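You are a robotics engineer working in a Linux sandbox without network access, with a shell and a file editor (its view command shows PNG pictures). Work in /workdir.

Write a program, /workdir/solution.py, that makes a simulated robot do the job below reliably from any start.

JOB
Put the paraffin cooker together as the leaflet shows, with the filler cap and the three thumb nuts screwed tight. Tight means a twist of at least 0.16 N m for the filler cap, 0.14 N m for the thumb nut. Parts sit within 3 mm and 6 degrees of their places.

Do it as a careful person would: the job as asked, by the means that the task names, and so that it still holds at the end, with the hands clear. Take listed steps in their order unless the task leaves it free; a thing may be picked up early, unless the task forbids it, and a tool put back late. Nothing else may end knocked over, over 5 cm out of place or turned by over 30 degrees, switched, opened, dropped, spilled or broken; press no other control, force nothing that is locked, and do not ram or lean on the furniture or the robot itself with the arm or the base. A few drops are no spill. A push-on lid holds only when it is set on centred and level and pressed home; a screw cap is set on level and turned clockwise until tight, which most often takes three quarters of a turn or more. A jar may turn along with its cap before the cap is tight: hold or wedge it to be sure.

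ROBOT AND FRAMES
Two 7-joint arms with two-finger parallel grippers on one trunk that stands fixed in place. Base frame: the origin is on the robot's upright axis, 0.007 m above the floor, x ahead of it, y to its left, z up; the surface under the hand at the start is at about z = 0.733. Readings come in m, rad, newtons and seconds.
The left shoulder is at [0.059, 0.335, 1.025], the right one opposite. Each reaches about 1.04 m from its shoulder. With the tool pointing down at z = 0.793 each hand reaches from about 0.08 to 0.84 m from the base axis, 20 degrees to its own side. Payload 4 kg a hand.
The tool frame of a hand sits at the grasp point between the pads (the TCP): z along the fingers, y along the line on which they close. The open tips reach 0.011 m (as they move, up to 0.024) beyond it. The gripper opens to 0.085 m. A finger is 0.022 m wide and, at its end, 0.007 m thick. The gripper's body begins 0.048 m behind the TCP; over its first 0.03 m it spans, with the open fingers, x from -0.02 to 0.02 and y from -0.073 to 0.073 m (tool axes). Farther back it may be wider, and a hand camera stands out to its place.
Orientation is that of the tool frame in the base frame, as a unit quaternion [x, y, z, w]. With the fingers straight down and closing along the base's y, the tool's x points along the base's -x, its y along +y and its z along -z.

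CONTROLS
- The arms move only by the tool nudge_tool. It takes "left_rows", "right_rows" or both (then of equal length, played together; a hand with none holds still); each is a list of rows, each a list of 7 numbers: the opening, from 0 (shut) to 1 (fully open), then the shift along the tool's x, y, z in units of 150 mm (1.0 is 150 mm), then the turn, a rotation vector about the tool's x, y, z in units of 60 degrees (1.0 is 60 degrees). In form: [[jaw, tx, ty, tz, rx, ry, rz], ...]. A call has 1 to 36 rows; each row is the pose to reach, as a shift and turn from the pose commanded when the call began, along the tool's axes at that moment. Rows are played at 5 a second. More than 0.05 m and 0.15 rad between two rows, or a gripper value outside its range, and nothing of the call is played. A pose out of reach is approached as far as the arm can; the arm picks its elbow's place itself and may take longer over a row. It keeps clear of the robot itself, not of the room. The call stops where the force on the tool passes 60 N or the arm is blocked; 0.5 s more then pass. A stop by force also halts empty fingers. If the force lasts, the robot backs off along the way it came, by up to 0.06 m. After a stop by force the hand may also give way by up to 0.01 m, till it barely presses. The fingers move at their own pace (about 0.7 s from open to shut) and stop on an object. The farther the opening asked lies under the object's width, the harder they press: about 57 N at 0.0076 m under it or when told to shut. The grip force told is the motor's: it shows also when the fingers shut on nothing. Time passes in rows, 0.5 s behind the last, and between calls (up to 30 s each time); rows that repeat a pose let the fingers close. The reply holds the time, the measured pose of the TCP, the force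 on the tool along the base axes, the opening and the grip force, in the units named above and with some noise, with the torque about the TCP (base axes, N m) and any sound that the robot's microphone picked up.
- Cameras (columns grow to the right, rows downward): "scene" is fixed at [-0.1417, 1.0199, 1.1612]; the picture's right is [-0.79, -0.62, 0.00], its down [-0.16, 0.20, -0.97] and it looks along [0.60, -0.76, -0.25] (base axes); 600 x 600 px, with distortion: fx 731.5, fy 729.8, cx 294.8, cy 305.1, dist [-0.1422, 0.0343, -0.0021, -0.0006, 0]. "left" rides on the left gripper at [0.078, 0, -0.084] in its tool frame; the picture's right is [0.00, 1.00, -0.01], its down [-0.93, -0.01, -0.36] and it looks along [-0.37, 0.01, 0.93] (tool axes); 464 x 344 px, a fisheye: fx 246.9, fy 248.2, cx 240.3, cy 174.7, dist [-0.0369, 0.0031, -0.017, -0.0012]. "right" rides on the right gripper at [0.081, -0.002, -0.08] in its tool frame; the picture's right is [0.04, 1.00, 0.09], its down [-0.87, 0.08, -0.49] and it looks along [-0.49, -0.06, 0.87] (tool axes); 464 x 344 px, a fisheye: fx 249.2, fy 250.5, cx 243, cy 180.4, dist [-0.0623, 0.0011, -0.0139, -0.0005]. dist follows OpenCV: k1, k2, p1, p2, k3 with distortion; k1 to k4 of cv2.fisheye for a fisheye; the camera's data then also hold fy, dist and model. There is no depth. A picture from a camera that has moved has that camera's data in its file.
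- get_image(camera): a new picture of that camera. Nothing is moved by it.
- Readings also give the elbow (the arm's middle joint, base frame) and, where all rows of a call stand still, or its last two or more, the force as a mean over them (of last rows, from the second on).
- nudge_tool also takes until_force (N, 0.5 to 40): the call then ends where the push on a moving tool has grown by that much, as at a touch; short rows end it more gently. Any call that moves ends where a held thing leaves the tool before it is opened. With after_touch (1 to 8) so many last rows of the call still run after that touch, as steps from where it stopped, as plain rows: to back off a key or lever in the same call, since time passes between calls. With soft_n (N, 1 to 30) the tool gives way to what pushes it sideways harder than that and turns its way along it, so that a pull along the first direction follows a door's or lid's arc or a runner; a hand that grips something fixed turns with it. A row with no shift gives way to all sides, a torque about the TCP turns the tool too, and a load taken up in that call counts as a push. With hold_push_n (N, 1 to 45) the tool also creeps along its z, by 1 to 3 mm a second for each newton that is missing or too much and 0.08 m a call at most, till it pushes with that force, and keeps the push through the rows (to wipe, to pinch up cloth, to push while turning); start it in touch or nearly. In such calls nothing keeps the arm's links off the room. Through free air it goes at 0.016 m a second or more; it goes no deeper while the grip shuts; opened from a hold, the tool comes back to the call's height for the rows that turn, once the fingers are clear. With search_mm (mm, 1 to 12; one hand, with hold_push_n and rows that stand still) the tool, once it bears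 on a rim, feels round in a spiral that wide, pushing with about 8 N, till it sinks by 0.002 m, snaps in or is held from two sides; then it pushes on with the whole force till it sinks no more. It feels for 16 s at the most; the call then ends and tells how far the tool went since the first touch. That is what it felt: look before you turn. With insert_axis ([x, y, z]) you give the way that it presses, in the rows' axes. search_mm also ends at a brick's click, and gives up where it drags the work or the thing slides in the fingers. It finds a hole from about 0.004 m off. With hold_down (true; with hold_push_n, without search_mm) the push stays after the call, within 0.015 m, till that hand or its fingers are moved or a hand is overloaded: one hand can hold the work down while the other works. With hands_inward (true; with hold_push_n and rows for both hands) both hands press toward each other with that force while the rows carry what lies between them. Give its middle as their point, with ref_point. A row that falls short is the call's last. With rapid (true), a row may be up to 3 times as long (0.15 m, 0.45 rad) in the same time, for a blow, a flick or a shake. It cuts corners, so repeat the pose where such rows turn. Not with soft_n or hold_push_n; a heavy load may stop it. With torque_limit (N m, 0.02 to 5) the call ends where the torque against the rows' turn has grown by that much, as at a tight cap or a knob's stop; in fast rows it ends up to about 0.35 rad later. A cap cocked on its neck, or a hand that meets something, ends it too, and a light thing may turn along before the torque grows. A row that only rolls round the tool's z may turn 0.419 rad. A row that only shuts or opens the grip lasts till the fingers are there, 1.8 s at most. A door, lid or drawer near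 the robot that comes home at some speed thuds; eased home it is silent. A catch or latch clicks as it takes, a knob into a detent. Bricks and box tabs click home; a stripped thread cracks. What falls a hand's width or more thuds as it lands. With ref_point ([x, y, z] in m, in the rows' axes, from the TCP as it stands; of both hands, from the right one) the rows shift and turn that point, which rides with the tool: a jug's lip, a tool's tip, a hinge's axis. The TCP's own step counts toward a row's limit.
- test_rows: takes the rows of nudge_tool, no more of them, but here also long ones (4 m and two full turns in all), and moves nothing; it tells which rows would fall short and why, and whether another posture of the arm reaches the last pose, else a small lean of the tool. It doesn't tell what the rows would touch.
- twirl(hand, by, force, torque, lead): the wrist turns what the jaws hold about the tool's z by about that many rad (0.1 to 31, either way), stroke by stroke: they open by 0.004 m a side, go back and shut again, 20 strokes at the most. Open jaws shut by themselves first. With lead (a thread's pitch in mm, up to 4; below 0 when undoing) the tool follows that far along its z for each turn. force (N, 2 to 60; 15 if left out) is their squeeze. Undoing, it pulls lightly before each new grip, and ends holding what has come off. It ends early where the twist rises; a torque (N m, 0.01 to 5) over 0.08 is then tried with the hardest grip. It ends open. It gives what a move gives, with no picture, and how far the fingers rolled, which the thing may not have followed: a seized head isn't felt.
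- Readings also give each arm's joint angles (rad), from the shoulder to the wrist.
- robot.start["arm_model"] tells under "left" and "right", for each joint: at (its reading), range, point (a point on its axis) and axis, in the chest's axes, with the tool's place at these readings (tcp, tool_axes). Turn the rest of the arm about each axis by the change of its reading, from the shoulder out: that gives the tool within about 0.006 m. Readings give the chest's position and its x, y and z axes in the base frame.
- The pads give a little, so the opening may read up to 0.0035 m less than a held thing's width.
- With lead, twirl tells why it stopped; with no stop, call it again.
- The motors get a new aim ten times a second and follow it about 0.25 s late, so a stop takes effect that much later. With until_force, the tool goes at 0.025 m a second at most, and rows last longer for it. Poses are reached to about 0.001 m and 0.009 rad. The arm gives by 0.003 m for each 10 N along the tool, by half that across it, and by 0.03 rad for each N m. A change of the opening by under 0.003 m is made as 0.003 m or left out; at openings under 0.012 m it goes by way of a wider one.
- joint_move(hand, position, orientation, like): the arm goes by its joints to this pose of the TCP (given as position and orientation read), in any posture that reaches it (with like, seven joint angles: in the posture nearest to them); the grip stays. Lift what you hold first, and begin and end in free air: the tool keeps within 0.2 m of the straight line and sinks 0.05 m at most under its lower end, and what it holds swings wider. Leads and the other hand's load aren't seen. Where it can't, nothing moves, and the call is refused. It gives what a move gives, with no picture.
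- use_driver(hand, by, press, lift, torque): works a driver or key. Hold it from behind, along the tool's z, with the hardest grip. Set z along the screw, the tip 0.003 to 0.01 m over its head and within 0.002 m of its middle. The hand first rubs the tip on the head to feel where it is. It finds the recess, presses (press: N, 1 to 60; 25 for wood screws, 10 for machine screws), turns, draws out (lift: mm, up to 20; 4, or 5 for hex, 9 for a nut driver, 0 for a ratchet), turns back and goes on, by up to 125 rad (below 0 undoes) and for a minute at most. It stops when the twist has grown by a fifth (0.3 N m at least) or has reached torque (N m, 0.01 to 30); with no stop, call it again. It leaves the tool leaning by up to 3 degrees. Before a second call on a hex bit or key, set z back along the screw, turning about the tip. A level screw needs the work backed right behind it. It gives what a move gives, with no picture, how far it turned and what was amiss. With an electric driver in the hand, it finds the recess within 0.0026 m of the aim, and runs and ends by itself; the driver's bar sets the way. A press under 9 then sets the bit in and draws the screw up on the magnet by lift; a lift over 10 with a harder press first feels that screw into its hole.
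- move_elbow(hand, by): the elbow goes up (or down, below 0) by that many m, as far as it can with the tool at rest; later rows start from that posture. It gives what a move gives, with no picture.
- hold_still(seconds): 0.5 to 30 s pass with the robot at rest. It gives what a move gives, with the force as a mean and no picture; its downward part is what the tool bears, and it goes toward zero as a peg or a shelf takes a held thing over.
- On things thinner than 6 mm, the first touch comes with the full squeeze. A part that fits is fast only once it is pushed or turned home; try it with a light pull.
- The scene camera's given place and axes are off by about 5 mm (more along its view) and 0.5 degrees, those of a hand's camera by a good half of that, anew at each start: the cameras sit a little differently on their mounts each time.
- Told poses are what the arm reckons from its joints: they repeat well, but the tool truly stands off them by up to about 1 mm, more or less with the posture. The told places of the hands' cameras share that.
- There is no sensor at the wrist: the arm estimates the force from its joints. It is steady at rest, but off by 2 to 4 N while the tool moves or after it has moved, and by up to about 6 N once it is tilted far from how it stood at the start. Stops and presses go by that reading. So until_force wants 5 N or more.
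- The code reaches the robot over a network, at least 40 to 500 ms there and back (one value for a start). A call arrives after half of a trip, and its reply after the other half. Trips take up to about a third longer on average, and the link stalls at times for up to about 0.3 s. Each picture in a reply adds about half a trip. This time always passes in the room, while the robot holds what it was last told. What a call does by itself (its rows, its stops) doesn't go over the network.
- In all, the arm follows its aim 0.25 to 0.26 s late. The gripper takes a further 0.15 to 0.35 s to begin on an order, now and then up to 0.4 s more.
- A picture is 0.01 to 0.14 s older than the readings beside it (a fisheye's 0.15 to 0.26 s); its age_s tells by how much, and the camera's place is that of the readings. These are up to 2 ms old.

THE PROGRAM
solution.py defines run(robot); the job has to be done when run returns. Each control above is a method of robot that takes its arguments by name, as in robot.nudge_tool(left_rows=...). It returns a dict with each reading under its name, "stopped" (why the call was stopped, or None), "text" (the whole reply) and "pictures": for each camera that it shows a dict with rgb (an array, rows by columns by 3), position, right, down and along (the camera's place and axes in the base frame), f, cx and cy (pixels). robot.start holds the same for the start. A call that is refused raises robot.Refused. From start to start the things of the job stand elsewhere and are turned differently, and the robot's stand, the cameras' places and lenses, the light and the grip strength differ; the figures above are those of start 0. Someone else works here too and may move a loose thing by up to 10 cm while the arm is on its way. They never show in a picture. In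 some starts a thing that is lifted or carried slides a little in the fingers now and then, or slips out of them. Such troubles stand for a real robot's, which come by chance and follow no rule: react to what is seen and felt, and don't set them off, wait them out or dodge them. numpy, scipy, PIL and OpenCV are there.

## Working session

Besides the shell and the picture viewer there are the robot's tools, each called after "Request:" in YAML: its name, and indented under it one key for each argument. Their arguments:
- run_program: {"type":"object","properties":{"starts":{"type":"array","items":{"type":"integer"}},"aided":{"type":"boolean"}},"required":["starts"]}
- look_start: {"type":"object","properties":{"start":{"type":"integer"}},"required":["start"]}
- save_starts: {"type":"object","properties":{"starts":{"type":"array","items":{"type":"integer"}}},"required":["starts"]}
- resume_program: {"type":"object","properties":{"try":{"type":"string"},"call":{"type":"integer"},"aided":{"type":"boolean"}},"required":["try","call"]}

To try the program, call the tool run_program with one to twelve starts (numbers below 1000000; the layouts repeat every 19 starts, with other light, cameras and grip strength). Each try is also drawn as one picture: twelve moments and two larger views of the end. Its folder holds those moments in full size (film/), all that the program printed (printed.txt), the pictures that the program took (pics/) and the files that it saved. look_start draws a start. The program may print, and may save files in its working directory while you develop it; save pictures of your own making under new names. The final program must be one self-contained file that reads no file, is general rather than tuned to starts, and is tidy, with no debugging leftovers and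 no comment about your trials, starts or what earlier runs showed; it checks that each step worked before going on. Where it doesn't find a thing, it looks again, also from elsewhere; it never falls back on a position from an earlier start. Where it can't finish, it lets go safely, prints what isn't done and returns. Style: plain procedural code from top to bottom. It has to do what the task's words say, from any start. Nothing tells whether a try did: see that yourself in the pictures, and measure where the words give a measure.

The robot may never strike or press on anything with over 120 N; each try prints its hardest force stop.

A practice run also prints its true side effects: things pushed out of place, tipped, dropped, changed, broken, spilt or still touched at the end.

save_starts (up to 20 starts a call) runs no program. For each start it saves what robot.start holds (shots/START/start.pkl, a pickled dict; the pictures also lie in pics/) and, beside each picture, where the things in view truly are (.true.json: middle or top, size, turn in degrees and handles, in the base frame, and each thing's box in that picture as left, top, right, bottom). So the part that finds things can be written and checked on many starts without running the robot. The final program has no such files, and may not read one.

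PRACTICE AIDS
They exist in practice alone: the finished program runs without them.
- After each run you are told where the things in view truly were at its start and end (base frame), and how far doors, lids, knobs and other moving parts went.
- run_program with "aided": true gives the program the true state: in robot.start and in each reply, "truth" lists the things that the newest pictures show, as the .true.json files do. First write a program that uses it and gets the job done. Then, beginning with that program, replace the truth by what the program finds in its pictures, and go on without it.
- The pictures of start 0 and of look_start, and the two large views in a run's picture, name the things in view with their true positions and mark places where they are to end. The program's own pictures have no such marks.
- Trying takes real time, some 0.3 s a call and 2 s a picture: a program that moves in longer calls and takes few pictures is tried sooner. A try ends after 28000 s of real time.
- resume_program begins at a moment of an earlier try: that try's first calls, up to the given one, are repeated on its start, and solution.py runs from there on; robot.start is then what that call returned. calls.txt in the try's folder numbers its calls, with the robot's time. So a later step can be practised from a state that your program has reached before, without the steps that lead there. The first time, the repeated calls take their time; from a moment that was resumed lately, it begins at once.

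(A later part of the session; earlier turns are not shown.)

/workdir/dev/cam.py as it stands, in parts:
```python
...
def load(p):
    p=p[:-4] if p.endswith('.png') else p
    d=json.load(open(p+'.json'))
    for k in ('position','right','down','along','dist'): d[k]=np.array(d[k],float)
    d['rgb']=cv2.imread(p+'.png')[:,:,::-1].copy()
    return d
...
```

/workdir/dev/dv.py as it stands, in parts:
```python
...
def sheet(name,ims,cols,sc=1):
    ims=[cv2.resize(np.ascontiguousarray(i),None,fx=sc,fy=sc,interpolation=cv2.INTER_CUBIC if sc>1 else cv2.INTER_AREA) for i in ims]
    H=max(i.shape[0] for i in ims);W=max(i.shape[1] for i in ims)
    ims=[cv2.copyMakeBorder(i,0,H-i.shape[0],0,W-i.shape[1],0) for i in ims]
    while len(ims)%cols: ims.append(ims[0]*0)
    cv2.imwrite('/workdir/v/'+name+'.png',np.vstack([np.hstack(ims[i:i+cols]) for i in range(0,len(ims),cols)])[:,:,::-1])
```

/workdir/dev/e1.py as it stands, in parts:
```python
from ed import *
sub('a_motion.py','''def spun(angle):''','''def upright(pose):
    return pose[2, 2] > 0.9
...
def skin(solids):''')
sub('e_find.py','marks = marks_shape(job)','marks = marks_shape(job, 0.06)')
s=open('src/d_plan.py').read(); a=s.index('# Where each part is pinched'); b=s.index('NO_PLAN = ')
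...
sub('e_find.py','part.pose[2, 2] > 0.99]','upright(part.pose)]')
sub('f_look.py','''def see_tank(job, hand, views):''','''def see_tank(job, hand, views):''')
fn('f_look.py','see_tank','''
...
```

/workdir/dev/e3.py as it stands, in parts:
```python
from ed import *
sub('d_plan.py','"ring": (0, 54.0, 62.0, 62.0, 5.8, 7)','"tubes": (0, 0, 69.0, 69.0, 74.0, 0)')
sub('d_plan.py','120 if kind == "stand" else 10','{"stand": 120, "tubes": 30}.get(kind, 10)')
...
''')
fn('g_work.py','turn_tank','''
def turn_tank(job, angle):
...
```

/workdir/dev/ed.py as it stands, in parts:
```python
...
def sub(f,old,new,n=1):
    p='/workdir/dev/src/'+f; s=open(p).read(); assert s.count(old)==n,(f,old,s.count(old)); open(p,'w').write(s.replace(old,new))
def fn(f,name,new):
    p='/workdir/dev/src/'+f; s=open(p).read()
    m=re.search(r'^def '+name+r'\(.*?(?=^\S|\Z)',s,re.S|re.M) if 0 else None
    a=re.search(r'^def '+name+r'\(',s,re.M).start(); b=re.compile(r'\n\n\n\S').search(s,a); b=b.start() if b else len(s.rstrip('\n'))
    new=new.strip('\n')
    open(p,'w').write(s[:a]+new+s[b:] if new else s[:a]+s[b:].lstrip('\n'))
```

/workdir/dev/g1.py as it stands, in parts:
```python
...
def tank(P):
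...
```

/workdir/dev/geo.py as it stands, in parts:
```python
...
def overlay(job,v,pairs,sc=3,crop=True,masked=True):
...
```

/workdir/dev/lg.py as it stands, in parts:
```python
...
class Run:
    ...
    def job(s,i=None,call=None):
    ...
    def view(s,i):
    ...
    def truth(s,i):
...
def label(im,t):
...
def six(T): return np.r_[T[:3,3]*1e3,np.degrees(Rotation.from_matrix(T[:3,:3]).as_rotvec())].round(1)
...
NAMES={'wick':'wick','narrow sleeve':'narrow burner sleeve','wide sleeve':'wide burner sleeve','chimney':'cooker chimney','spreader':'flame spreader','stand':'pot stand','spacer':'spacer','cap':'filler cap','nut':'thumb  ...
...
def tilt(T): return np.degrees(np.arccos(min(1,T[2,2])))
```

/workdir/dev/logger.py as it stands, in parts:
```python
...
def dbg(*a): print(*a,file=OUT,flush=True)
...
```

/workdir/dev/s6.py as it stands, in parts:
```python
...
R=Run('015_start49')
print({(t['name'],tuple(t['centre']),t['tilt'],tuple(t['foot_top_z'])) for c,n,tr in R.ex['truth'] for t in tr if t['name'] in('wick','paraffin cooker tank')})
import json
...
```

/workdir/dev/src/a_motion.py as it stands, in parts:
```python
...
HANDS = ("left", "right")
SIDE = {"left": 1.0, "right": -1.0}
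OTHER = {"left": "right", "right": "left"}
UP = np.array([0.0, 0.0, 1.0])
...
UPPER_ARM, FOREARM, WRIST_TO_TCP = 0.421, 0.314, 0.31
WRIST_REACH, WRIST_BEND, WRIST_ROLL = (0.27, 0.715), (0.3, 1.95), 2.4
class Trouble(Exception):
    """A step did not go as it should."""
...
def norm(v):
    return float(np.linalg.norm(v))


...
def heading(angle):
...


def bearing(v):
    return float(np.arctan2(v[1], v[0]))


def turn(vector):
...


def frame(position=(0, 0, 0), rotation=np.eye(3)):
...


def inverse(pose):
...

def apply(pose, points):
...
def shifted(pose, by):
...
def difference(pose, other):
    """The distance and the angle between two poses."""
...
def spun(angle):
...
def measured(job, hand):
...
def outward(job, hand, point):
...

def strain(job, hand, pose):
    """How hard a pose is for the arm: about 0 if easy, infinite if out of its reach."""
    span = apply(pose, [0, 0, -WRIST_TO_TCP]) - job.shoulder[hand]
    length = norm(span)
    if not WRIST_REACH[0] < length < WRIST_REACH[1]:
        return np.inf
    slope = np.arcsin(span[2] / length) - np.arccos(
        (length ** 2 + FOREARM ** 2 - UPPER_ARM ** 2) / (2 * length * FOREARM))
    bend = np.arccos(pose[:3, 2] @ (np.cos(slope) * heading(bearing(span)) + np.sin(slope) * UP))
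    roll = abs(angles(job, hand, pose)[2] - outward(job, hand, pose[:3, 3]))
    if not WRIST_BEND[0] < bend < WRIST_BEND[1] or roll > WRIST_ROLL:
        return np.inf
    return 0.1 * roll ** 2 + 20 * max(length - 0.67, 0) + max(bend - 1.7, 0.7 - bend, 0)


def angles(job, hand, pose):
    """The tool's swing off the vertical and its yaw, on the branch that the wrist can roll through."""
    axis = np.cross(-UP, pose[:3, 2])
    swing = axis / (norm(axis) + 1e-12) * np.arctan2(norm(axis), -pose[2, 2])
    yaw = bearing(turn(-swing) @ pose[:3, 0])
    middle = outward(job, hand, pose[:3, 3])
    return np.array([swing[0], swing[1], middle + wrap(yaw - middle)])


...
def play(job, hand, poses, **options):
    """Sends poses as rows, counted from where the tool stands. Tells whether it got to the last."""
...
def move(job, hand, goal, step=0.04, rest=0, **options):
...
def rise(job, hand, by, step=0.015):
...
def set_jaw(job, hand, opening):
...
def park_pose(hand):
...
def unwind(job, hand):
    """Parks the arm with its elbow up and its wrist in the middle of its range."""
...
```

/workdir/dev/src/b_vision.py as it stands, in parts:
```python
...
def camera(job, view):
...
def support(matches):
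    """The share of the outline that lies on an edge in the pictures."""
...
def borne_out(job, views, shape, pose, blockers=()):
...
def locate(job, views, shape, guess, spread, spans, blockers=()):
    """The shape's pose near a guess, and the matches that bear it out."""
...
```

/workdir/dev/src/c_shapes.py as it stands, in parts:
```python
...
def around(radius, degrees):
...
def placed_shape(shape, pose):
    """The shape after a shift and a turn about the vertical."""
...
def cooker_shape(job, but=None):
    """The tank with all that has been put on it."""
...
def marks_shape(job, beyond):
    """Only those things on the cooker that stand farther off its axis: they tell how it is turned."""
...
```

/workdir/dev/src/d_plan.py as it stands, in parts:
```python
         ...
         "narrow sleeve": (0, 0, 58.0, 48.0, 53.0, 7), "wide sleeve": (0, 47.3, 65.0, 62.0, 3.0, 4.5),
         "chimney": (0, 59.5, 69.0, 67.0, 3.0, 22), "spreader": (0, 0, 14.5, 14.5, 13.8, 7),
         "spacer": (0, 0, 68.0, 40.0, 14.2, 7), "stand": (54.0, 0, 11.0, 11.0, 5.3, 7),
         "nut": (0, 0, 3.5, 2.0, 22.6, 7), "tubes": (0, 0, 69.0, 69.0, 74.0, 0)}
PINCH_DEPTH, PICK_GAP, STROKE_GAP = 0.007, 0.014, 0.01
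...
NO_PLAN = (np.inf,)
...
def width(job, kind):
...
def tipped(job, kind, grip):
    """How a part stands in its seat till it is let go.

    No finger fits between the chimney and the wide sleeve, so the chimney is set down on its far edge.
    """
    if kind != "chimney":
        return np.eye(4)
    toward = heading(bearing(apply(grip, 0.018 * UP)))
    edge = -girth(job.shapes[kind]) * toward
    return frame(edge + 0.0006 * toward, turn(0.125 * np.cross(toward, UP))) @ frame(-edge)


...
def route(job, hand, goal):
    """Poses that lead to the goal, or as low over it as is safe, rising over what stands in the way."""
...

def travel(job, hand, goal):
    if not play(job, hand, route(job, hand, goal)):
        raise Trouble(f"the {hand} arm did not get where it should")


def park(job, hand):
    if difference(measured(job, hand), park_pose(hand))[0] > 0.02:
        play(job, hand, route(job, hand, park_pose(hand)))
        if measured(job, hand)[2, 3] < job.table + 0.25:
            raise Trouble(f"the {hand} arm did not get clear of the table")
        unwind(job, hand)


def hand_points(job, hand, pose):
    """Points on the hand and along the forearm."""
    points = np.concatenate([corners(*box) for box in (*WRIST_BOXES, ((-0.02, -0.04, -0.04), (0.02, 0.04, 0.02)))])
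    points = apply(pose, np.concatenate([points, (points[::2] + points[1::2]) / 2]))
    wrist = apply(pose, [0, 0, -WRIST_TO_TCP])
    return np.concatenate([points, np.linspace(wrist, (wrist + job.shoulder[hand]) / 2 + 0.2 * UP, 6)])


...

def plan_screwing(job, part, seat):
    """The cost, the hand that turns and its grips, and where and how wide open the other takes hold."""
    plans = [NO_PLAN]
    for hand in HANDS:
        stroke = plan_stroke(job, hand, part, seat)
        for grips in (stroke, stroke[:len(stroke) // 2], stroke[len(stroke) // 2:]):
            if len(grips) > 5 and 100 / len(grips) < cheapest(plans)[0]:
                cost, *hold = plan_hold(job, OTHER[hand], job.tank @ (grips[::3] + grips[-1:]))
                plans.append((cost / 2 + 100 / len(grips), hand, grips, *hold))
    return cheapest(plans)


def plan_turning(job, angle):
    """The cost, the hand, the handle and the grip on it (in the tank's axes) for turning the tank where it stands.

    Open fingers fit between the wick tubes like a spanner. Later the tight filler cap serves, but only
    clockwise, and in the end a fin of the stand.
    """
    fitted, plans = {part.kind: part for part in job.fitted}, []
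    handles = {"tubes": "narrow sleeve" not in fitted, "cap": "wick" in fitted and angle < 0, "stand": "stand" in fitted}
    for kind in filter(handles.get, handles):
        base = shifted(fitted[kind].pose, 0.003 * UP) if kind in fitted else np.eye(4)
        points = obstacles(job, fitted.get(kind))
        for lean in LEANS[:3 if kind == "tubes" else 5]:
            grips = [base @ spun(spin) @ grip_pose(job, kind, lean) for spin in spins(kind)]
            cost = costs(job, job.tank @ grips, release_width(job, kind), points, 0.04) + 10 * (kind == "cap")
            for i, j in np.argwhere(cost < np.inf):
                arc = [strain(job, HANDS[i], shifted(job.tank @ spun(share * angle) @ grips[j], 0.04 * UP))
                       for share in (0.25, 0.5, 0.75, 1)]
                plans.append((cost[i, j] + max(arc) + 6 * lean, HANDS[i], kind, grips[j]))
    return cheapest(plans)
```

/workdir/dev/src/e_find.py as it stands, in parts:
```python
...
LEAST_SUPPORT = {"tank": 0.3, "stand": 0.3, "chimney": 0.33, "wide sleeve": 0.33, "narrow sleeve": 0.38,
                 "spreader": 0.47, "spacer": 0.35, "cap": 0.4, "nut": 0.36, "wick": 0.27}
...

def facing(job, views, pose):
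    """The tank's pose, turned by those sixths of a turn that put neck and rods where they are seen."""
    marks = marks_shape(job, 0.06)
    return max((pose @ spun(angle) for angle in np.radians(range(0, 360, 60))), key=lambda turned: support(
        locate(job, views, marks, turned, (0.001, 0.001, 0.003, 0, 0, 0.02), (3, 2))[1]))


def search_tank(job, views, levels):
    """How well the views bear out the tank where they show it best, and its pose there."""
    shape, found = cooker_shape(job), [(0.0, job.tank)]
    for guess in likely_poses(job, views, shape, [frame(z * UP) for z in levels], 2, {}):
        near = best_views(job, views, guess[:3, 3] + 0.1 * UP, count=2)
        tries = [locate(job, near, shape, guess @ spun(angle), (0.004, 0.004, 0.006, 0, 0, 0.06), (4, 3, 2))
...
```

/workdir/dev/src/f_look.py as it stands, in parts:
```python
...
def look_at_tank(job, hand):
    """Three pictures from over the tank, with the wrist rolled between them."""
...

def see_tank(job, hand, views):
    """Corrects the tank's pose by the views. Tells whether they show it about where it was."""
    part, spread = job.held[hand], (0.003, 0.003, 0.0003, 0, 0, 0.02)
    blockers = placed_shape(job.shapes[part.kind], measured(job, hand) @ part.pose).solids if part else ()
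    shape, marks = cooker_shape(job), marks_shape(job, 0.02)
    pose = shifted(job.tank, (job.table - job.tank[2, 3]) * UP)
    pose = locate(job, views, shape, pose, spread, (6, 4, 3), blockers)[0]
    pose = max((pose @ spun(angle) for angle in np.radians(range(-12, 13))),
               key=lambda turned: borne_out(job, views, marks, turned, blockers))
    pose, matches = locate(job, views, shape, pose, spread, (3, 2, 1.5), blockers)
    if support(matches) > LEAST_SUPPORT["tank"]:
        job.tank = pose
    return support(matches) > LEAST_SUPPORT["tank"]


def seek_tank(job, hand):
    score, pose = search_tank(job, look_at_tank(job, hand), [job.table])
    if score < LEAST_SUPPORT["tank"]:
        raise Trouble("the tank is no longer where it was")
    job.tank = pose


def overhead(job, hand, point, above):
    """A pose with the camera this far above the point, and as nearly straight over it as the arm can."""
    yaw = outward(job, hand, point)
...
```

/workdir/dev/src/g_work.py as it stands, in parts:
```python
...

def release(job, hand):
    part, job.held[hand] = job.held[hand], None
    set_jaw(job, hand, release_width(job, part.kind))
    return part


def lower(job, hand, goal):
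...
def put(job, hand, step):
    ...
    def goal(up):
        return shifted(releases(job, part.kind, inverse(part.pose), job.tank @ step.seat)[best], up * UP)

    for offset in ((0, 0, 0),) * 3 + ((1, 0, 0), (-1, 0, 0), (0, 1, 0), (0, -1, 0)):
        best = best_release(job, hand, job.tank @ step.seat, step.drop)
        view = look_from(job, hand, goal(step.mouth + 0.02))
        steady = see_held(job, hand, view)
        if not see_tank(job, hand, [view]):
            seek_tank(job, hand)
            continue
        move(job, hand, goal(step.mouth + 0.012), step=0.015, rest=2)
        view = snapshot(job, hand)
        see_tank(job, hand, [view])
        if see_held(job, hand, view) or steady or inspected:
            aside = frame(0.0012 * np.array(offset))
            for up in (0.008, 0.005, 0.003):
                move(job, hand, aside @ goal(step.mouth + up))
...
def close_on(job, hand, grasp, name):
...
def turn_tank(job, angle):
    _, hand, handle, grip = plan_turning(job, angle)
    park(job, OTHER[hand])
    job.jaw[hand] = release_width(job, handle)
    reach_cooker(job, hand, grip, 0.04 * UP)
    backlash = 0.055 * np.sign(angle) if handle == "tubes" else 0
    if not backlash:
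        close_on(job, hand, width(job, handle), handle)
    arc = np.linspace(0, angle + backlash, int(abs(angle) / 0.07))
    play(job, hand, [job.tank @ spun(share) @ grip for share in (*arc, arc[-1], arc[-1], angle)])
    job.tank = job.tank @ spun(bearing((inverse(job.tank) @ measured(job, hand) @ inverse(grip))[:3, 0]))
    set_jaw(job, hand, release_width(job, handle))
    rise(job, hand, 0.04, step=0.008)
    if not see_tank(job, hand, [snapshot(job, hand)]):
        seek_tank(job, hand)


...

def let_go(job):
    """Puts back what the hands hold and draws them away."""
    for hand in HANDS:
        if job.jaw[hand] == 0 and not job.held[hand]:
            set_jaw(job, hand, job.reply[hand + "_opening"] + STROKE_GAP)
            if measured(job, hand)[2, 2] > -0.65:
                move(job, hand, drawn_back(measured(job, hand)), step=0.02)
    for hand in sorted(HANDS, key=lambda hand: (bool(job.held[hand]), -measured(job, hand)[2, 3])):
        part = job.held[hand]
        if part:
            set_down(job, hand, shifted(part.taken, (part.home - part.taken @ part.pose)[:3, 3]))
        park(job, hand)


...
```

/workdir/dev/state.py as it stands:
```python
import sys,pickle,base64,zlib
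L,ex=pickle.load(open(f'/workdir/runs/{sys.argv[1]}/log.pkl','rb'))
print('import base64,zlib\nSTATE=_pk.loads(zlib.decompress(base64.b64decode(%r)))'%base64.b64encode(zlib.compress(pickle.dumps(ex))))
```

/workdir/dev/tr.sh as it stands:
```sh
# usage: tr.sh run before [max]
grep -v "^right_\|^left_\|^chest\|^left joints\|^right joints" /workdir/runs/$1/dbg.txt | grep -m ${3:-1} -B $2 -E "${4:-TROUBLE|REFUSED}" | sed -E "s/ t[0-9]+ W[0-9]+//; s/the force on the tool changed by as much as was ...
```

View /workdir/v/a.png

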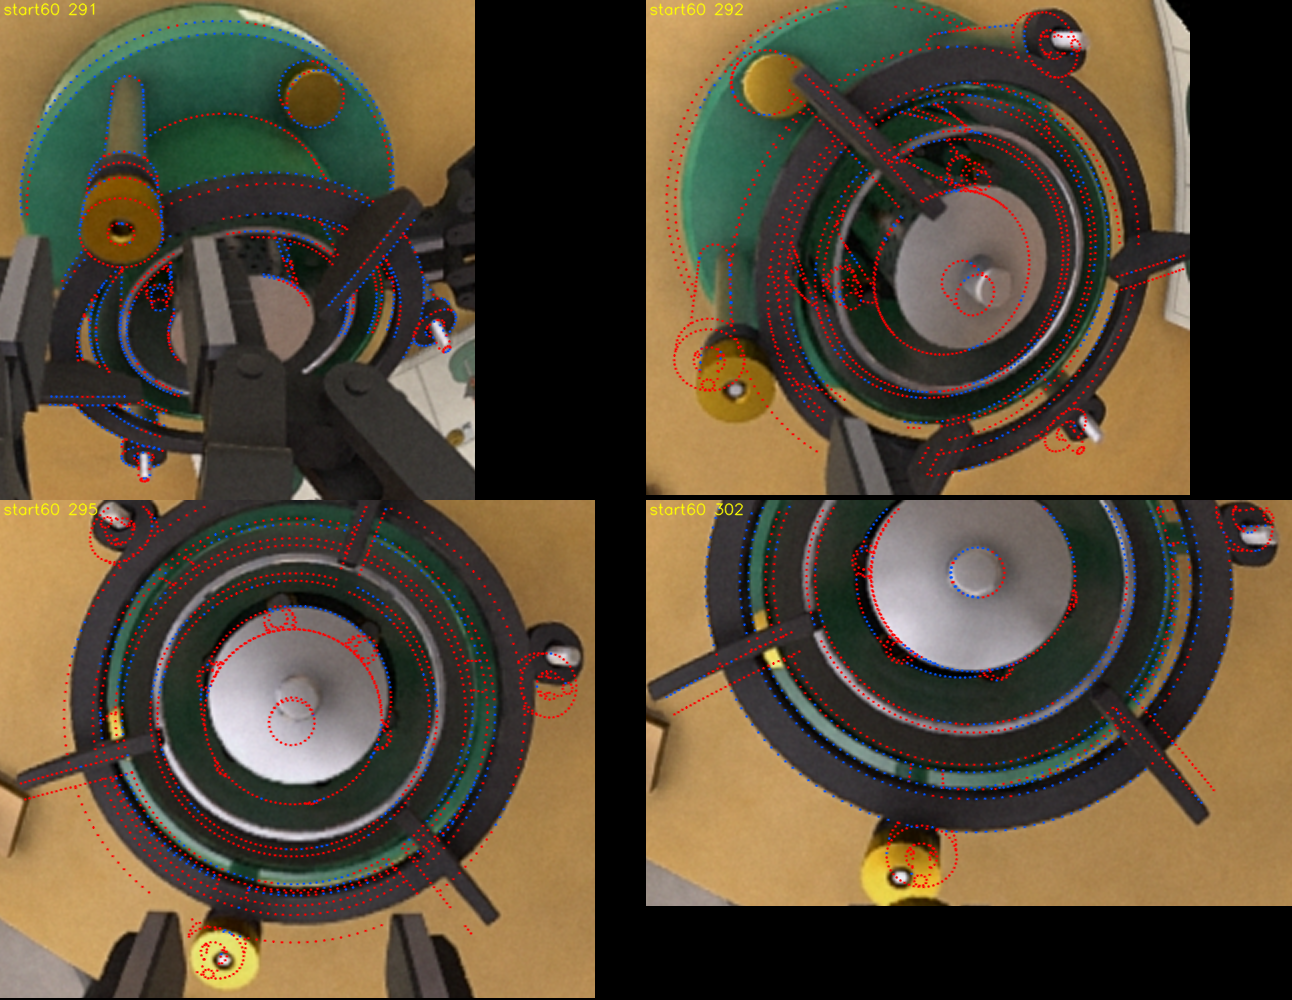

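```bash
cd /workdir/dev; grep -h "^   tank" ../runs/016_start69/dbg.txt | cut -c1-110; sh tr.sh 016_start57 22 1 | cut -c1-200
```

```text
   tank [ 556.2  156.5  745.5    0.     0.  -162.1] [556.2 156.5 745.5 0 0 -162.1] size 1.012 [array([-1.4, -0
   tank [ 553.5  159.8  745.5   -0.    -0.  -166.5] [0.0 0.2 0 0 0 0] size 1.012 [array([-1.4, -0.6, -1. , -0.
   tank [552.  161.9 745.6  -0.   -0.  -50.5] [-0.5 0.1 0.4 0 0 117.0] size 1.012 [array([-1.4, -0.6, -1. , -0
   tank [551.8 161.8 745.7  -0.   -0.  -50.5] [0.1 -0.1 -0.3 0 0 -3.4] size 1.012 [array([-1.4, -0.6, -1. , -0
 #400 set_jaw/close_on r p [0.7517,-0.3271,0.8284] F [-0.2,1.0,-1.2] Tz -0.04 w 0.0037 e [0.1 0.1 0.3] 
 #401 rise/pick r p [0.7512,-0.3277,0.8527] F [0.6,0.7,-2.1] Tz -0.17 w 0.0037 e [-0.5 -0.6 -0.7] 
 see_held chimney 133 [1.3 1.8 -0.3 -1.2 0.1 -0.9] 0.21 0.70 0.0s SLID 
== put 402 134 right chimney
 #403 travel/look_from r p [0.6069,0.0774,1.0195] F [0.0,-0.6,-2.0] Tz 0.04 w 0.0037 e [-0.4 0.1 -0.1] 
 see_held chimney 134 [-0.1 0.2 -0.4 -0.1 -0.1 0] 0.63 0.62 0.0s 
 see_tank tank [134] [0.0 0 0 0 0 -0.1] 0.57 [0.57] [950]
 #405 put/fit_part r p [0.607,0.0777,0.9884] F [-0.8,-0.8,-0.9] Tz -0.07 w 0.0037 e [-0.1 0. -0.2] 
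 see_tank tank [135] [0.0 0 0 0 0 -0.1] 0.55 [0.55] [956]
 see_held chimney 135 [-0.1 0.2 0.2 -0.1 -0.1 0] 0.61 0.61 0.0s 
 #407 put/fit_part r p [0.6075,0.0773,0.9848] F [-1.3,-1.5,-0.1] Tz -0.1 w 0.0037 e [ 0.1 -0.5 -0.2] 
 #408 put/fit_part r p [0.6075,0.0774,0.9824] F [-0.8,-1.1,-0.4] Tz -0.07 w 0.0037 e [ 0.1 -0.4 0.4] 
 #409 put/fit_part r p [0.6075,0.0784,0.98] F [-0.4,-0.7,-1.1] Tz 0.03 w 0.0037 e [0.1 0.6 0. ] 
 #410 lower/put r p [0.6076,0.0774,0.9283] F [-1.4,-0.1,-1.2] Tz 0.08 w 0.0037 e [ 0.2 -0.4 -0.2] 
 #411 lower/put r p [0.6068,0.0778,0.9108] F [-0.3,-0.3,-1.5] Tz 0.07 w 0.0037 e [-0.6 -0. 0.3] 
 #412 lower/put r p [0.6081,0.0784,0.8952] F [-3.1,0.6,1.9] Tz -0.08 w 0.0037 e [0.7 0.6 1.7] 
 #413 set_jaw/release r p [0.6076,0.078,0.8937] F [-0.6,-0.1,0.0] Tz -0.04 w 0.0248 e [-0.5 -0.4 -1.5] 
 #414 travel/look_at_seat r p [0.608,0.0778,0.9175] F [0.0,-2.0,0.5] Tz -0.04 w 0.0248 e [ 0.4 -0.2 -0.2] 
 #415 travel/look_from r p [0.6176,0.0334,0.9174] F [0.8,0.7,0.5] Tz 0.2 w 0.0599 e [-0.1 0.1 0.1] 
 #417 travel/look_from r p [0.6176,0.0331,0.9174] F [0.0,1.0,0.2] Tz -0.11 w 0.0599 e [-0.1 -0.2 0.1] 
 see_tank tank [136,137] [0.0 0 -0.2 0 0 0] 0.47 [0.46,0.49] [1309,1364]
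 look_at_seat chimney [136,137] [1.1 -0.4 -0.9 -1.3 0.7 0] 0.29 [0.15,0.41] [270,298]
TROUBLE in fit_part the chimney did not stay in its place
```

```bash
cd /workdir/dev; python - <<'E'
from lg import *
R=Run('016_start57'); ims=[]
for i in (135,136,137):
    v=R.view(i); job=R.job(i)
    print(i,six(job.tank),[(t['name'][:6],t['centre'],t['foot_top_z'],t['tilt']) for t in R.truth(i) if 'tank' in t['name'] or 'chim' in t['name'] or 'wide' in t['name']])
    ims.append(label(overlay(job,v,[(job.shapes['chimney'],inverse(camera(job,v))@job.tank@frame([0,0,.06*job.size]))],sc=1.5,crop=False),i))
sheet('a',ims[1:],2)
import glob
for r in sorted(glob.glob('/workdir/runs/01[56]_*')):
    try: L,ex=pickle.load(open(r+'/log.pkl','rb'))
    except Exception: continue
    T=[T for c,n,T in ex['truth'] if any('chim' in t['name'] for t in T) and any('tank' in t['name'] for t in T)][-1]
    c=[t for t in T if 'chim' in t['name']][0]; k=[t for t in T if 'tank' in t['name']][0]
    e=[l for l in open(r+'/dbg.txt').read().split('\n')]
    j=[i for i,l in enumerate(e) if 'look_at_seat chimney' in l]
    if j:
        lo=[l for l in e[:j[0]] if 'lower/put' in l][-1]
        print(r[-11:],(np.subtract(c['centre'],k['centre'])*1e3).round()[:2],round((c['foot_top_z'][0]-k['foot_top_z'][0])*1e3),c['tilt'],c['size'][0],k['size'][0],e[j[0]].split(']')[1][2:],lo.split(' F ')[1][:70])
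E
```

```text
135 [642.4  49.6 733.4   0.    0.  -85.5] [('paraff', [0.643, 0.049, 0.814], [0.733, 0.896], 0), ('wide b', [0.643, 0.049, 0.83], [0.79, 0.869], 0), ('cooker', [0.646, 0.046, 0.927], [0.878, 0.977], 7)]
136 [642.7  49.8 733.4   0.    0.  -85.5] [('paraff', [0.643, 0.049, 0.814], [0.733, 0.896], 0), ('wide b', [0.643, 0.049, 0.83], [0.79, 0.869], 0), ('cooker', [0.648, 0.045, 0.835], [0.79, 0.881], 4)]
137 [642.7  49.8 733.4   0.    0.  -85.5] [('paraff', [0.643, 0.049, 0.814], [0.733, 0.896], 0), ('wide b', [0.643, 0.049, 0.83], [0.79, 0.869], 0), ('cooker', [0.648, 0.045, 0.835], [0.79, 0.881], 4)]
016_start57 [ 5. -4.] 57 4 0.118 0.203 1.1 -0.4 -0.9 -1.3 0.7 0 [-3.1, 0.6, 1.9] Tz -0.08 w 0.0037 e [0.7 0.6 1.7]  
016_start58 [0. 0.] 61 0 0.125 0.215 1.0 -0.4 0.5 -0.8 -1.0 0 [-1.2, 0.2, 3.3] Tz 0.21 w 0.0031 e [ 0.3 -0.6  2.4]  
016_start60 [0. 0.] 59 0 0.12 0.207 0.9 -1.3 0.6 -1.0 -1.4 0 [0.5, -1.3, 2.4] Tz 0.05 w 0.0039 e [ 0.5 -0.9  2. ]  
016_start64 [0. 0.] 58 0 0.119 0.205 -0.4 0 0.8 0 -0.3 0 [-2.5, 0.6, 1.9] Tz 0.15 w 0.0029 e [0.6 0.5 3.2]  
016_start69 [-1.  0.] 60 0 0.124 0.214 -1.6 -0.1 1.0 0.5 1.1 0 [1.6, 0.6, 1.4] Tz 0.08 w 0.0036 e [-0.2  0.4  1.4]  
```

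View /workdir/v/a.png

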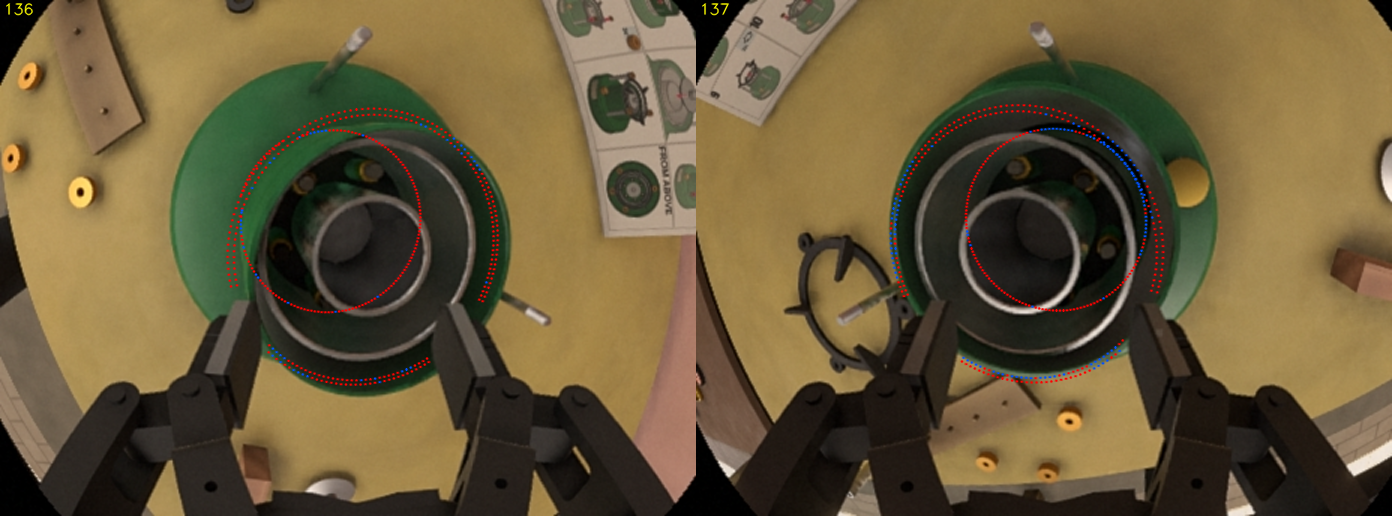

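```bash
cd /workdir/runs; for r in 016_start{56,59,60,62,63,69}; do echo $r; grep -v "^right_\|^left_\|^chest\|^left joints\|^right joints" $r/dbg.txt | grep -B1 -E "(park|travel)/.*SHORT|REFUSED" | head -6 | sed -E "s/ t[0-9]+ W[0-9]+//; s/; the commanded pose.*//; s/  +/ /g; s/, /,/g; s/F \[.*Tz [-0-9.]+//" | cut -c1-330; done
```

```text
016_start56
 #158 screw/persist r p [0.3109,0.1207,0.9123]  w 0.0199 e [-0.2 -0.4 0.4] 
 #159 park/screw r p [0.3088,-0.0254,0.9525]  w 0.0199 e [ 8.8 594.6 -127.5] SHORT {'right hand out of reach,approached as far as the arm can': 'row 8 (row 8: joint 4,6,7 at its end (1 is at the shoulder); short by 0.025 m and 0.052 rad)'}
--
== let_go 159 55
 #160 park/let_go r p [0.3084,-0.0333,0.9613]  w 0.0199 e [ 8.4 586.7 -118.7] SHORT {'right hand out of reach,approached as far as the arm can': 'row 3 (row 3: joint 4,7 at its end (1 is at the shoulder); short by 0.021 m and 0.035 rad)'}
--
016_start59
 INSPECTED nut 59 [0 0 2.5 0.6 0.3 1.6] 38s
 #148 travel/drop_test l p [0.4376,0.2604,0.935]  w 0.0223 e [ -12.4 -179.6 75.7] SHORT {'left hand out of reach,approached as far as the arm can': 'row 24 (row 24: joint 4 at its end (1 is at the shoulder); short by 0.011 m and 0.07 rad)'}
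--
 INSPECTED nut 66 [-0.2 0 2.1 -0.4 -1.0 0.4] 33s
 #177 travel/drop_test l p [0.4445,0.1094,0.8705]  w 0.0223 e [ -5.5 -30.6 37.2] SHORT {'left hand out of reach,approached as far as the arm can': 'row 24 (row 24: joint 4 at its end (1 is at the shoulder); short by 0.014 m and 0.087 rad)'}
--
016_start60
== put 510 186 right spreader
 #511 travel/look_from r p [0.667,-0.1009,0.947]  w 0.0 e [-15.5 -40.4 0.8] SHORT {'stopped': 'row 21 (right hand): the held thing left the tool
--
 #1251 park/let_go l p [0.3007,0.6207,1.0778]  w 0.0222 e [ 0.7 0.7 -2.2] 
REFUSED joint_move it found no way there; nothing moved ['unwind','park','let_go','persist','assemble','run']
--
016_start62
 INSPECTED nut 59 [0 0 -0.2 0.6 -0.2 1.6] 36s
 #144 travel/drop_test l p [0.4401,0.1312,0.9312]  w 0.022 e [ -9.9 -88.8 74.3] SHORT {'left hand out of reach,approached as far as the arm can': 'row 22 (row 22: joint 4 at its end (1 is at the shoulder); short by 0.01 m and 0.07 rad)'}
--
 INSPECTED nut 66 [-1.0 0.2 0 0.2 -2.8 0.1] 36s
 #173 travel/drop_test l p [0.4444,0.0964,0.8616]  w 0.0209 e [ -5.6 -23.6 32.1] SHORT {'left hand out of reach,approached as far as the arm can': 'row 24 (row 24: joint 4 at its end (1 is at the shoulder); short by 0.006 m and 0.035 rad)'}
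--
016_start63
 INSPECTED nut 56 [-0.1 0 -0.5 0 -0.4 0] 38s
 #142 travel/drop_test l p [0.4374,0.2593,0.9346]  w 0.0237 e [ -12.6 -180.7 80.2] SHORT {'left hand out of reach,approached as far as the arm can': 'row 24 (row 24: joint 4 at its end (1 is at the shoulder); short by 0.013 m and 0.07 rad)'}
--
 INSPECTED nut 63 [0.1 0 -0.1 0 0.1 0] 40s
 #171 travel/drop_test l p [0.443,0.1476,0.888]  w 0.0229 e [ -7. -52.4 59.9] SHORT {'left hand out of reach,approached as far as the arm can': 'row 24 (row 24: joint 4 at its end (1 is at the shoulder); short by 0.009 m and 0.122 rad)'}
--
016_start69
 #807 screw/persist r p [0.4815,0.0137,0.8687]  w 0.0283 e [ 0.9 -0.4 0.2] 
 #808 park/screw r p [0.4649,-0.0469,0.9086]  w 0.0283 e [ 164.9 573.1 -171.4] SHORT {'right hand out of reach,approached as far as the arm can': 'row 6 (row 6: joint 4,7 at its end (1 is at the shoulder); short by 0.019 m and 0.052 rad)'}
--
 #997 park/let_go r p [0.2973,-0.6196,1.0786]  w 0.024 e [-2.7 0.4 -1.4] 
REFUSED joint_move it found no way there; nothing moved ['unwind','park','let_go','persist','assemble','run']
```

```bash
cd /workdir/runs; grep -B9 -m1 REFUSED 016_start60/dbg.txt | sed -E "s/ t[0-9]+ W[0-9]+//; s/  +/ /g; s/, /,/g; s/F \[.*Tz [-0-9.]+//" | cut -c1-250; grep -E "^(1247|1248|1249|1250|1251|1252)\b" 016_start60/calls.txt | cut -c1-200; grep -h -A12 -m1 "park/screw.*SHORT" 016_start69/dbg.txt | cut -c1-200 | tail -4; python - <<'E'
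import pickle
s=pickle.load(open('/workdir/shots/0/start.pkl','rb'))
print(s['arm_model']['right'])
E
```

```text
 #1244 screw/persist r p [0.7446,-0.1286,0.9339]  w 0.0316 e [ 1.6 -1.5 2.3] 
 #1245 set_jaw/close_on r p [0.7443,-0.1292,0.937]  w 0.0 e [-0.3 -0.6 3.1] 
TROUBLE in screw the fingers did not close on the nut
== let_go 1245 411
 #1246 set_jaw/let_go l p [0.5971,-0.0654,0.8478]  w 0.0222 e [-1.8 -0.8 0.6] 
 #1247 let_go/persist l p [0.531,-0.0541,0.8657]  w 0.0222 e [ 0.7 1.2 -0.4] 
 #1248 set_jaw/let_go r p [0.7442,-0.1293,0.937]  w 0.0101 e [ 0. -0.2 0. ] 
 #1249 park/let_go r p [0.3019,-0.6211,1.0766]  w 0.0101 e [ 1.9 -1.1 -3.4] 
 #1251 park/let_go l p [0.3007,0.6207,1.0778]  w 0.0222 e [ 0.7 0.7 -2.2] 
REFUSED joint_move it found no way there; nothing moved ['unwind','park','let_go','persist','assemble','run']
1247 2766.0 s nudge_tool
1248 2768.1 s nudge_tool
1249 2774.4 s nudge_tool
1250 2777.3 s joint_move
1251 2784.7 s nudge_tool
1252 2789.3 s nudge_tool
== take_stock 812 251
   tank [552.  161.9 745.6  -0.   -0.  -50.5] [-0.5 0.1 0.4 0 0 117.0] size 1.012 [array([-1.4, -0.6, -1. , -0.4,  0.6, -0.1]), array([-2.5,  4.8, -1.7,  0.2,  0.1, -0. ])]  []
== screw 886 287 nut
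   #887 travel/reach_cooker r t1772 W3146 p [0.4941, 0.0051, 0.8784] F [2.3, 0.9, -2.9] Tz 0.21 w 0.0283 e [ 0.3 -1.1 -0.9]  
{'at': [0.10804, 0.60161, -0.57613, 1.27758, 0.31974, 1.34896, 2.46685], 'range': [[-3.05433, 3.05433], [-2.19911, 2.19911], [-3.05433, 3.05433], [0.03491, 2.53073], [-3.05433, 3.05433], [-2.04204, 2.04204], [-3.05433, 3.05433]], 'point': [[0.06, -0.33, -0.1284], [0.0606, -0.3353, 0.0], [0.1796, -0.3288, 0.1734], [0.2946, -0.311, 0.3488], [0.4505, -0.1793, 0.3058], [0.5314, -0.1149, 0.2829], [0.5316, -0.1141, 0.1154]], 'axis': [[0.0, 0.0, 1.0], [-0.1079, 0.9942, 0.0], [-0.5627, -0.0611, -0.8244], [-0.537, 0.7852, 0.3083], [-0.7644, -0.6075, 0.216], [-0.6219, 0.7831, 0.0016], [-0.0022, -0.0037, 1.0]], 'slides': [False, False, False, False, False, False, False], 'tcp': [0.5319, -0.1136, -0.0266], 'tool_axes': [[-1.0, 0.0036, -0.0022], [0.0036, 1.0, 0.0037], [0.0022, 0.0037, -1.0]]}
```

```bash
cd /workdir/dev; cat > s5.py <<'E'
from lg import *
import re
for r in sorted(sum([glob.glob('/workdir/runs/'+a+'_*') for a in sys.argv[1:]],[])):
    try: txt=open(r+'/dbg.txt').read(); L,ex=pickle.load(open(r+'/log.pkl','rb'))
    except Exception: continue
    lines=txt.split('\n'); print(r[-11:],'picks',txt.count('== pick'),'slid',txt.count('ALARM'))
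    for i,l in enumerate(lines):
        m=re.match(r'TROUBLE in (pick|put) the (.*) slipped out',l)
        if m:
            k=[x for x in lines[:i] if x.startswith('   #')][-1]; c=int(k.split()[0][1:]); p=np.array(eval(k.split(' p ')[1].split(' F')[0]))
            kind=m[2]; before=[t for cc,n,T in ex['truth'] if cc<=c for t in T if t['name']==NAMES[kind]]
            after=[t for cc,n,T in ex['truth'] if c<cc<c+85 for t in T if t['name']==NAMES[kind]]
            new={(tuple(t['centre']),t['tilt']) for t in after if min(norm(np.subtract(t['centre'],b['centre'])) for b in before)>0.001}
            print('    ',kind,k.split()[1],c,p,sorted(new)[:2])
E
python s5.py 015 016
```

```text
015_start38 picks 4 slid 0
015_start39 picks 18 slid 0
015_start42 picks 19 slid 0
     nut travel/look_from 627 [0.5612 0.1882 0.8786] []
015_start43 picks 18 slid 0
015_start44 picks 3 slid 0
015_start48 picks 18 slid 0
015_start49 picks 0 slid 0
015_start50 picks 7 slid 0
015_start51 picks 1 slid 0
015_start52 picks 18 slid 0
015_start53 picks 20 slid 0
     spreader travel/look_from 472 [ 0.6007 -0.0511  0.9425] [((0.618, -0.356, 0.755), 0)]
015_start54 picks 8 slid 0
016_start56 picks 1 slid 0
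016_start57 picks 10 slid 0
016_start58 picks 19 slid 0
     wide sleeve travel/look_from 362 [ 0.6448 -0.5148  0.9543] []
016_start59 picks 2 slid 0
016_start60 picks 20 slid 0
     wide sleeve rise/pick 365 [ 0.7982 -0.3725  0.8628] []
     spreader travel/look_from 511 [ 0.667  -0.1009  0.947 ] [((0.594, -0.184, 0.758), 0)]
016_start62 picks 4 slid 0
016_start63 picks 10 slid 0
016_start64 picks 19 slid 0
016_start69 picks 18 slid 0
     narrow sleeve rise/pick 334 [0.5555 0.0001 0.8514] []
016_start70 picks 7 slid 0
     wick travel/look_from 396 [ 0.6009 -0.0916  0.9007] [((0.617, -0.102, 0.744), 90)]
016_start72 picks 6 slid 0
```

```bash
cd /workdir/dev; cp -r src src_016; python - <<'E'
from ed import *
fn('a_motion.py','unwind','''
def swing(job, hand, goal):
    """Goes by the joints to high over the goal, with the elbow up and the wrist unwound. Tells whether it could."""
    level = job.table + 0.34
    if measured(job, hand)[2, 3] < level - 0.02:
        rise(job, hand, level - measured(job, hand)[2, 3], step=0.04)
    if measured(job, hand)[2, 3] < level - 0.08:
        return False
    try:
        job.reply = job.robot.joint_move(
            hand=hand, position=np.maximum(goal[:3, 3], (-1, -1, level)).tolist(),
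            orientation=Rotation.from_matrix(goal[:3, :3]).as_quat().tolist(),
            like=[-SIDE[hand] * outward(job, hand, goal[:3, 3]), 0.2, 0.0, 1.6, 0.0, 1.4, 0.0])
    except job.robot.Refused:
        return False
    return True
''')
sub('a_motion.py','''def strain(job, hand, pose):
    """How hard a pose is for the arm: about 0 if easy, infinite if out of its reach."""
    span = apply(pose, [0, 0, -WRIST_TO_TCP]) - job.shoulder[hand]
''','''def wrist(pose):
    return apply(pose, [0, 0, -WRIST_TO_TCP])


def strain(job, hand, pose):
    """How hard a pose is for the arm: about 0 if easy, infinite if out of its reach."""
    span = wrist(pose) - job.shoulder[hand]
''')
sub('a_motion.py','''    """The tool's swing off the vertical''','''    """The tool's tilt off the vertical''')
sub('a_motion.py','''    swing = axis /''','''    tilt = axis /''')
sub('a_motion.py','turn(-swing)','turn(-tilt)')
sub('a_motion.py','[swing[0], swing[1],','[tilt[0], tilt[1],')
sub('d_plan.py','''    wrist = apply(pose, [0, 0, -WRIST_TO_TCP])
    return np.concatenate([points, np.linspace(wrist, (wrist + job.shoulder[hand]) / 2 + 0.2 * UP, 6)])''','''    return np.concatenate([points, np.linspace(wrist(pose), (wrist(pose) + job.shoulder[hand]) / 2 + 0.2 * UP, 6)])''')
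fn('d_plan.py','travel','''
def travel(job, hand, goal):
    """Goes to the goal by the straight route or, where the arm cannot follow that, by the joints."""
    poses = route(job, hand, goal)
    if min(norm(wrist(pose) - job.shoulder[hand]) for pose in poses) > WRIST_REACH[0] - 0.01:
        if play(job, hand, poses):
            return
        if job.reply["stopped"]:
            raise Trouble(f"the {hand} arm met something on its way")
    if not (swing(job, hand, goal) and play(job, hand, route(job, hand, goal))):
        raise Trouble(f"the {hand} arm did not get where it should")
''')
fn('d_plan.py','park','''
def park(job, hand):
    pose = park_pose(hand)
    if difference(measured(job, hand), pose)[0] > 0.04 and (job.held[OTHER[hand]] or not swing(job, hand, pose)):
        travel(job, hand, pose)
        swing(job, hand, pose)
''')
sub('d_plan.py','"chimney": (0, 59.5, 69.0, 67.0, 3.0, 22)','"chimney": (0, 59.5, 69.0, 67.0, 3.0, 8)')
sub('d_plan.py','"tubes": (0, 0, 69.0, 69.0, 74.0, 0)','"tubes": (0, 0, 69.0, 69.0, 57.0, 17)')
sub('d_plan.py','Open fingers fit between','The fingers fit between')
sub('d_plan.py','''def plan_screwing(job, part, seat):''','''def plan_screwing(job, part, seat, angle):''')
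sub('d_plan.py','''    plans = [NO_PLAN]
    for hand in HANDS:
        stroke''','''    plans, work = [NO_PLAN], 2 * angle + 15
    for hand in HANDS:
        stroke''')
sub('d_plan.py','100 / len(grips)','work / len(grips)',2)
sub('g_work.py','plan_screwing(job, part, seat)','plan_screwing(job, part, seat, needed)')
sub('g_work.py','''    backlash = 0.055 * np.sign(angle) if handle == "tubes" else 0
    if not backlash:
        close_on(job, hand, width(job, handle), handle)
    arc = np.linspace(0, angle + backlash, int(abs(angle) / 0.07))
    play(job, hand, [job.tank @ spun(share) @ grip for share in (*arc, arc[-1], arc[-1], angle)])
''','''    set_jaw(job, hand, width(job, handle) if handle == "tubes" else 0)
    arc = np.linspace(0, angle, int(abs(angle) / 0.07))
    play(job, hand, [job.tank @ spun(share) @ grip for share in (*arc, angle, angle)])
''')
sub('g_work.py','''        for hand in HANDS:
            rise(job, hand, 1.1 - measured(job, hand)[2, 3], step=0.04)
            unwind(job, hand)
''','''        let_go(job)
''')
sub('g_work.py','''                release(job, hand)
                return
''','''                release(job, hand)
                if part.kind == "chimney":
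                    rim = heading(bearing(apply(measured(job, hand), 0.018 * UP) - job.tank[:3, 3]))
                    move(job, hand, shifted(measured(job, hand), 0.011 * rim + 0.002 * UP), step=0.002, rest=2)
                return
''')
sub('d_plan.py','''so the chimney is set down on its far edge.
''','''so the chimney is set down on its far edge
    and then guided upright between the opened fingers.
''')
fn('e_find.py','facing','''
def facing(job, views, pose):
    """The tank's pose, turned by those sixths of a turn that put neck and rods where they are seen.

    Once work on the tank has begun, the way it faced before counts as well.
    """
    def likelihood(turned):
        matches = locate(job, views, marks_shape(job, 0.06), turned, (0.001, 0.001, 0.003, 0, 0, 0.02), (3, 2))[1]
        return support(matches) + (0.1 if job.fitted else 0) * turned[:3, 0] @ job.tank[:3, 0]

    return max((pose @ spun(angle) for angle in np.radians(range(0, 360, 60))), key=likelihood)
''')
fn('f_look.py','see_tank','''
def see_tank(job, hand, views):
    """Corrects the tank's pose by the views. Tells whether they show it about where it was."""
    part, spread = job.held[hand], (0.003, 0.003, 0.0003, 0, 0, 0.02)
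    blockers = placed_shape(job.shapes[part.kind], measured(job, hand) @ part.pose).solids if part else ()
    shape, marks, tries = cooker_shape(job), marks_shape(job, 0.02), []
    for x, y in [(0, 0), *around(0.006, range(0, 360, 60)), *around(0.012, range(0, 360, 30))]:
        guess = shifted(job.tank, (x, y, job.table - job.tank[2, 3]))
        tries.append(locate(job, views, shape, guess, spread, (6, 4, 3), blockers))
        if support(tries[-1][1]) > 1.4 * LEAST_SUPPORT["tank"]:
            break
    pose = max(tries, key=lambda result: support(result[1]))[0]
    pose = max((pose @ spun(angle) for angle in np.radians(range(-15, 16))),
               key=lambda turned: borne_out(job, views, marks, turned, blockers))
    pose, matches = locate(job, views, shape, pose, spread, (3, 2, 1.5), blockers)
    if support(matches) > LEAST_SUPPORT["tank"]:
        job.tank = pose
    return support(matches) > LEAST_SUPPORT["tank"]
''')
fn('f_look.py','seek_tank','''
def seek_tank(job, hand):
    views = look_at_tank(job, hand)
    score, pose = search_tank(job, views, [job.table])
    if score < LEAST_SUPPORT["tank"]:
        raise Trouble("the tank is no longer where it was")
    job.tank = pose
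    see_tank(job, hand, views)
''')
E
cat d5.py | head -30; for r in 015_start49 015_start50 015_start54 016_start63 016_start70 016_start62 016_start59; do echo $r; grep -E "^== take_stock|MISSING|DROPPED" ../runs/$r/dbg.txt | sed -E 's/tank .*MISSING/MISSING/' | cut -c1-70 | tr '\n' ';'; echo; done
```

```text
from d2 import *
ims=[]
for s in map(int,sys.argv[2:]):
    job=setup(s); V=[v for v in job.views if v.tag=='survey']; t0=time.time(); job.table=job.tank[2,3]; job.debug={}
    job.clutter=find_clutter(job,[V[i:i+2] for i in range(35) if i%6<5])
    job.clutter=job.clutter[gaps(job.clutter,obstacles(job,clutter=False))>0.02]
    search_parts(job,job.views)
    print('==',s,round(time.time()-t0),{k:missing(job,k) for k in COUNTS if missing(job,k)})
    for kind,n in COUNTS.items():
        txt=[]
        for p in job.debug[kind][:n+2]:
            e=terr(s,kind,p.pose)
            txt.append(f"{p.score:.2f}"+(f'?{(p.pose[2,3]-job.table)*1e3:.0f}' if e is None or kind=='nut' else ('+' if abs(e[2])<3 else f'+z{e[2]:.0f}') if norm(e[:2])<(12 if kind=='stand' else 4) else '-'))
        print(kind[:4],' '.join(txt),end=' | ')
    print()
    for kind,n in (('cap',1),('nut',5),('wick',8)):
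        for p in (job.debug[kind]*3)[:n]:
            c=middle(job,p); vs=best_views(job,job.views,c+0.01*UP,(),3)
            ims.append(np.vstack([cv2.resize(cv2.getRectSubPix(v.rgb,(40,40),tuple(map(float,project(job,v,c)))),None,fx=3,fy=3,interpolation=cv2.INTER_CUBIC) for v in (vs[0],vs[-1])]))
    pickle.dump((job.loose,job.clutter),open(f'parts{s}.pkl','wb'))
sheet(sys.argv[1],ims,14)
015_start49
== take_stock 4 0;
015_start50
== take_stock 4 0;== take_stock 231 74;   MISSING ['wick'];== take_stock 507 182;   MISSING ['wick'];== take_stock 731 282;   MISSING ['wick'];== take_stock 907 366;   MISSING ['wick'];
015_start54
== take_stock 4 0;== take_stock 103 45;== take_stock 414 139;   MISSING ['wick'];== take_stock 646 241;   MISSING ['wick'];== take_stock 822 325;   MISSING ['wick'];
016_start63
== take_stock 4 0;DROPPED wick [ 449.8  -20.1  895.1 -162.7  -57.6  -24.6];DROPPED wick [ 712.   439.   891.7 -176.   -13.6  -26.4];DROPPED wick [ 511.5 -400.9  893.3  176.4  -12.5   26.8];DROPPED spacer [449.  319.9 950.1 177.5  -3.1  26.7];DROPPED spacer [709.3 340.3 949.8 178.    0.7  26.6];DROPPED narrow sleeve [490.2  78.7 876.  145.5 -40.4  70.1];
016_start70
== take_stock 4 0;== take_stock 131 55;== take_stock 399 147;   MISSING ['wick'];== take_stock 575 231;   MISSING ['wick'];== take_stock 751 315;   MISSING ['wick'];
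016_start62
== take_stock 4 0;
016_start59
== take_stock 4 0;
```

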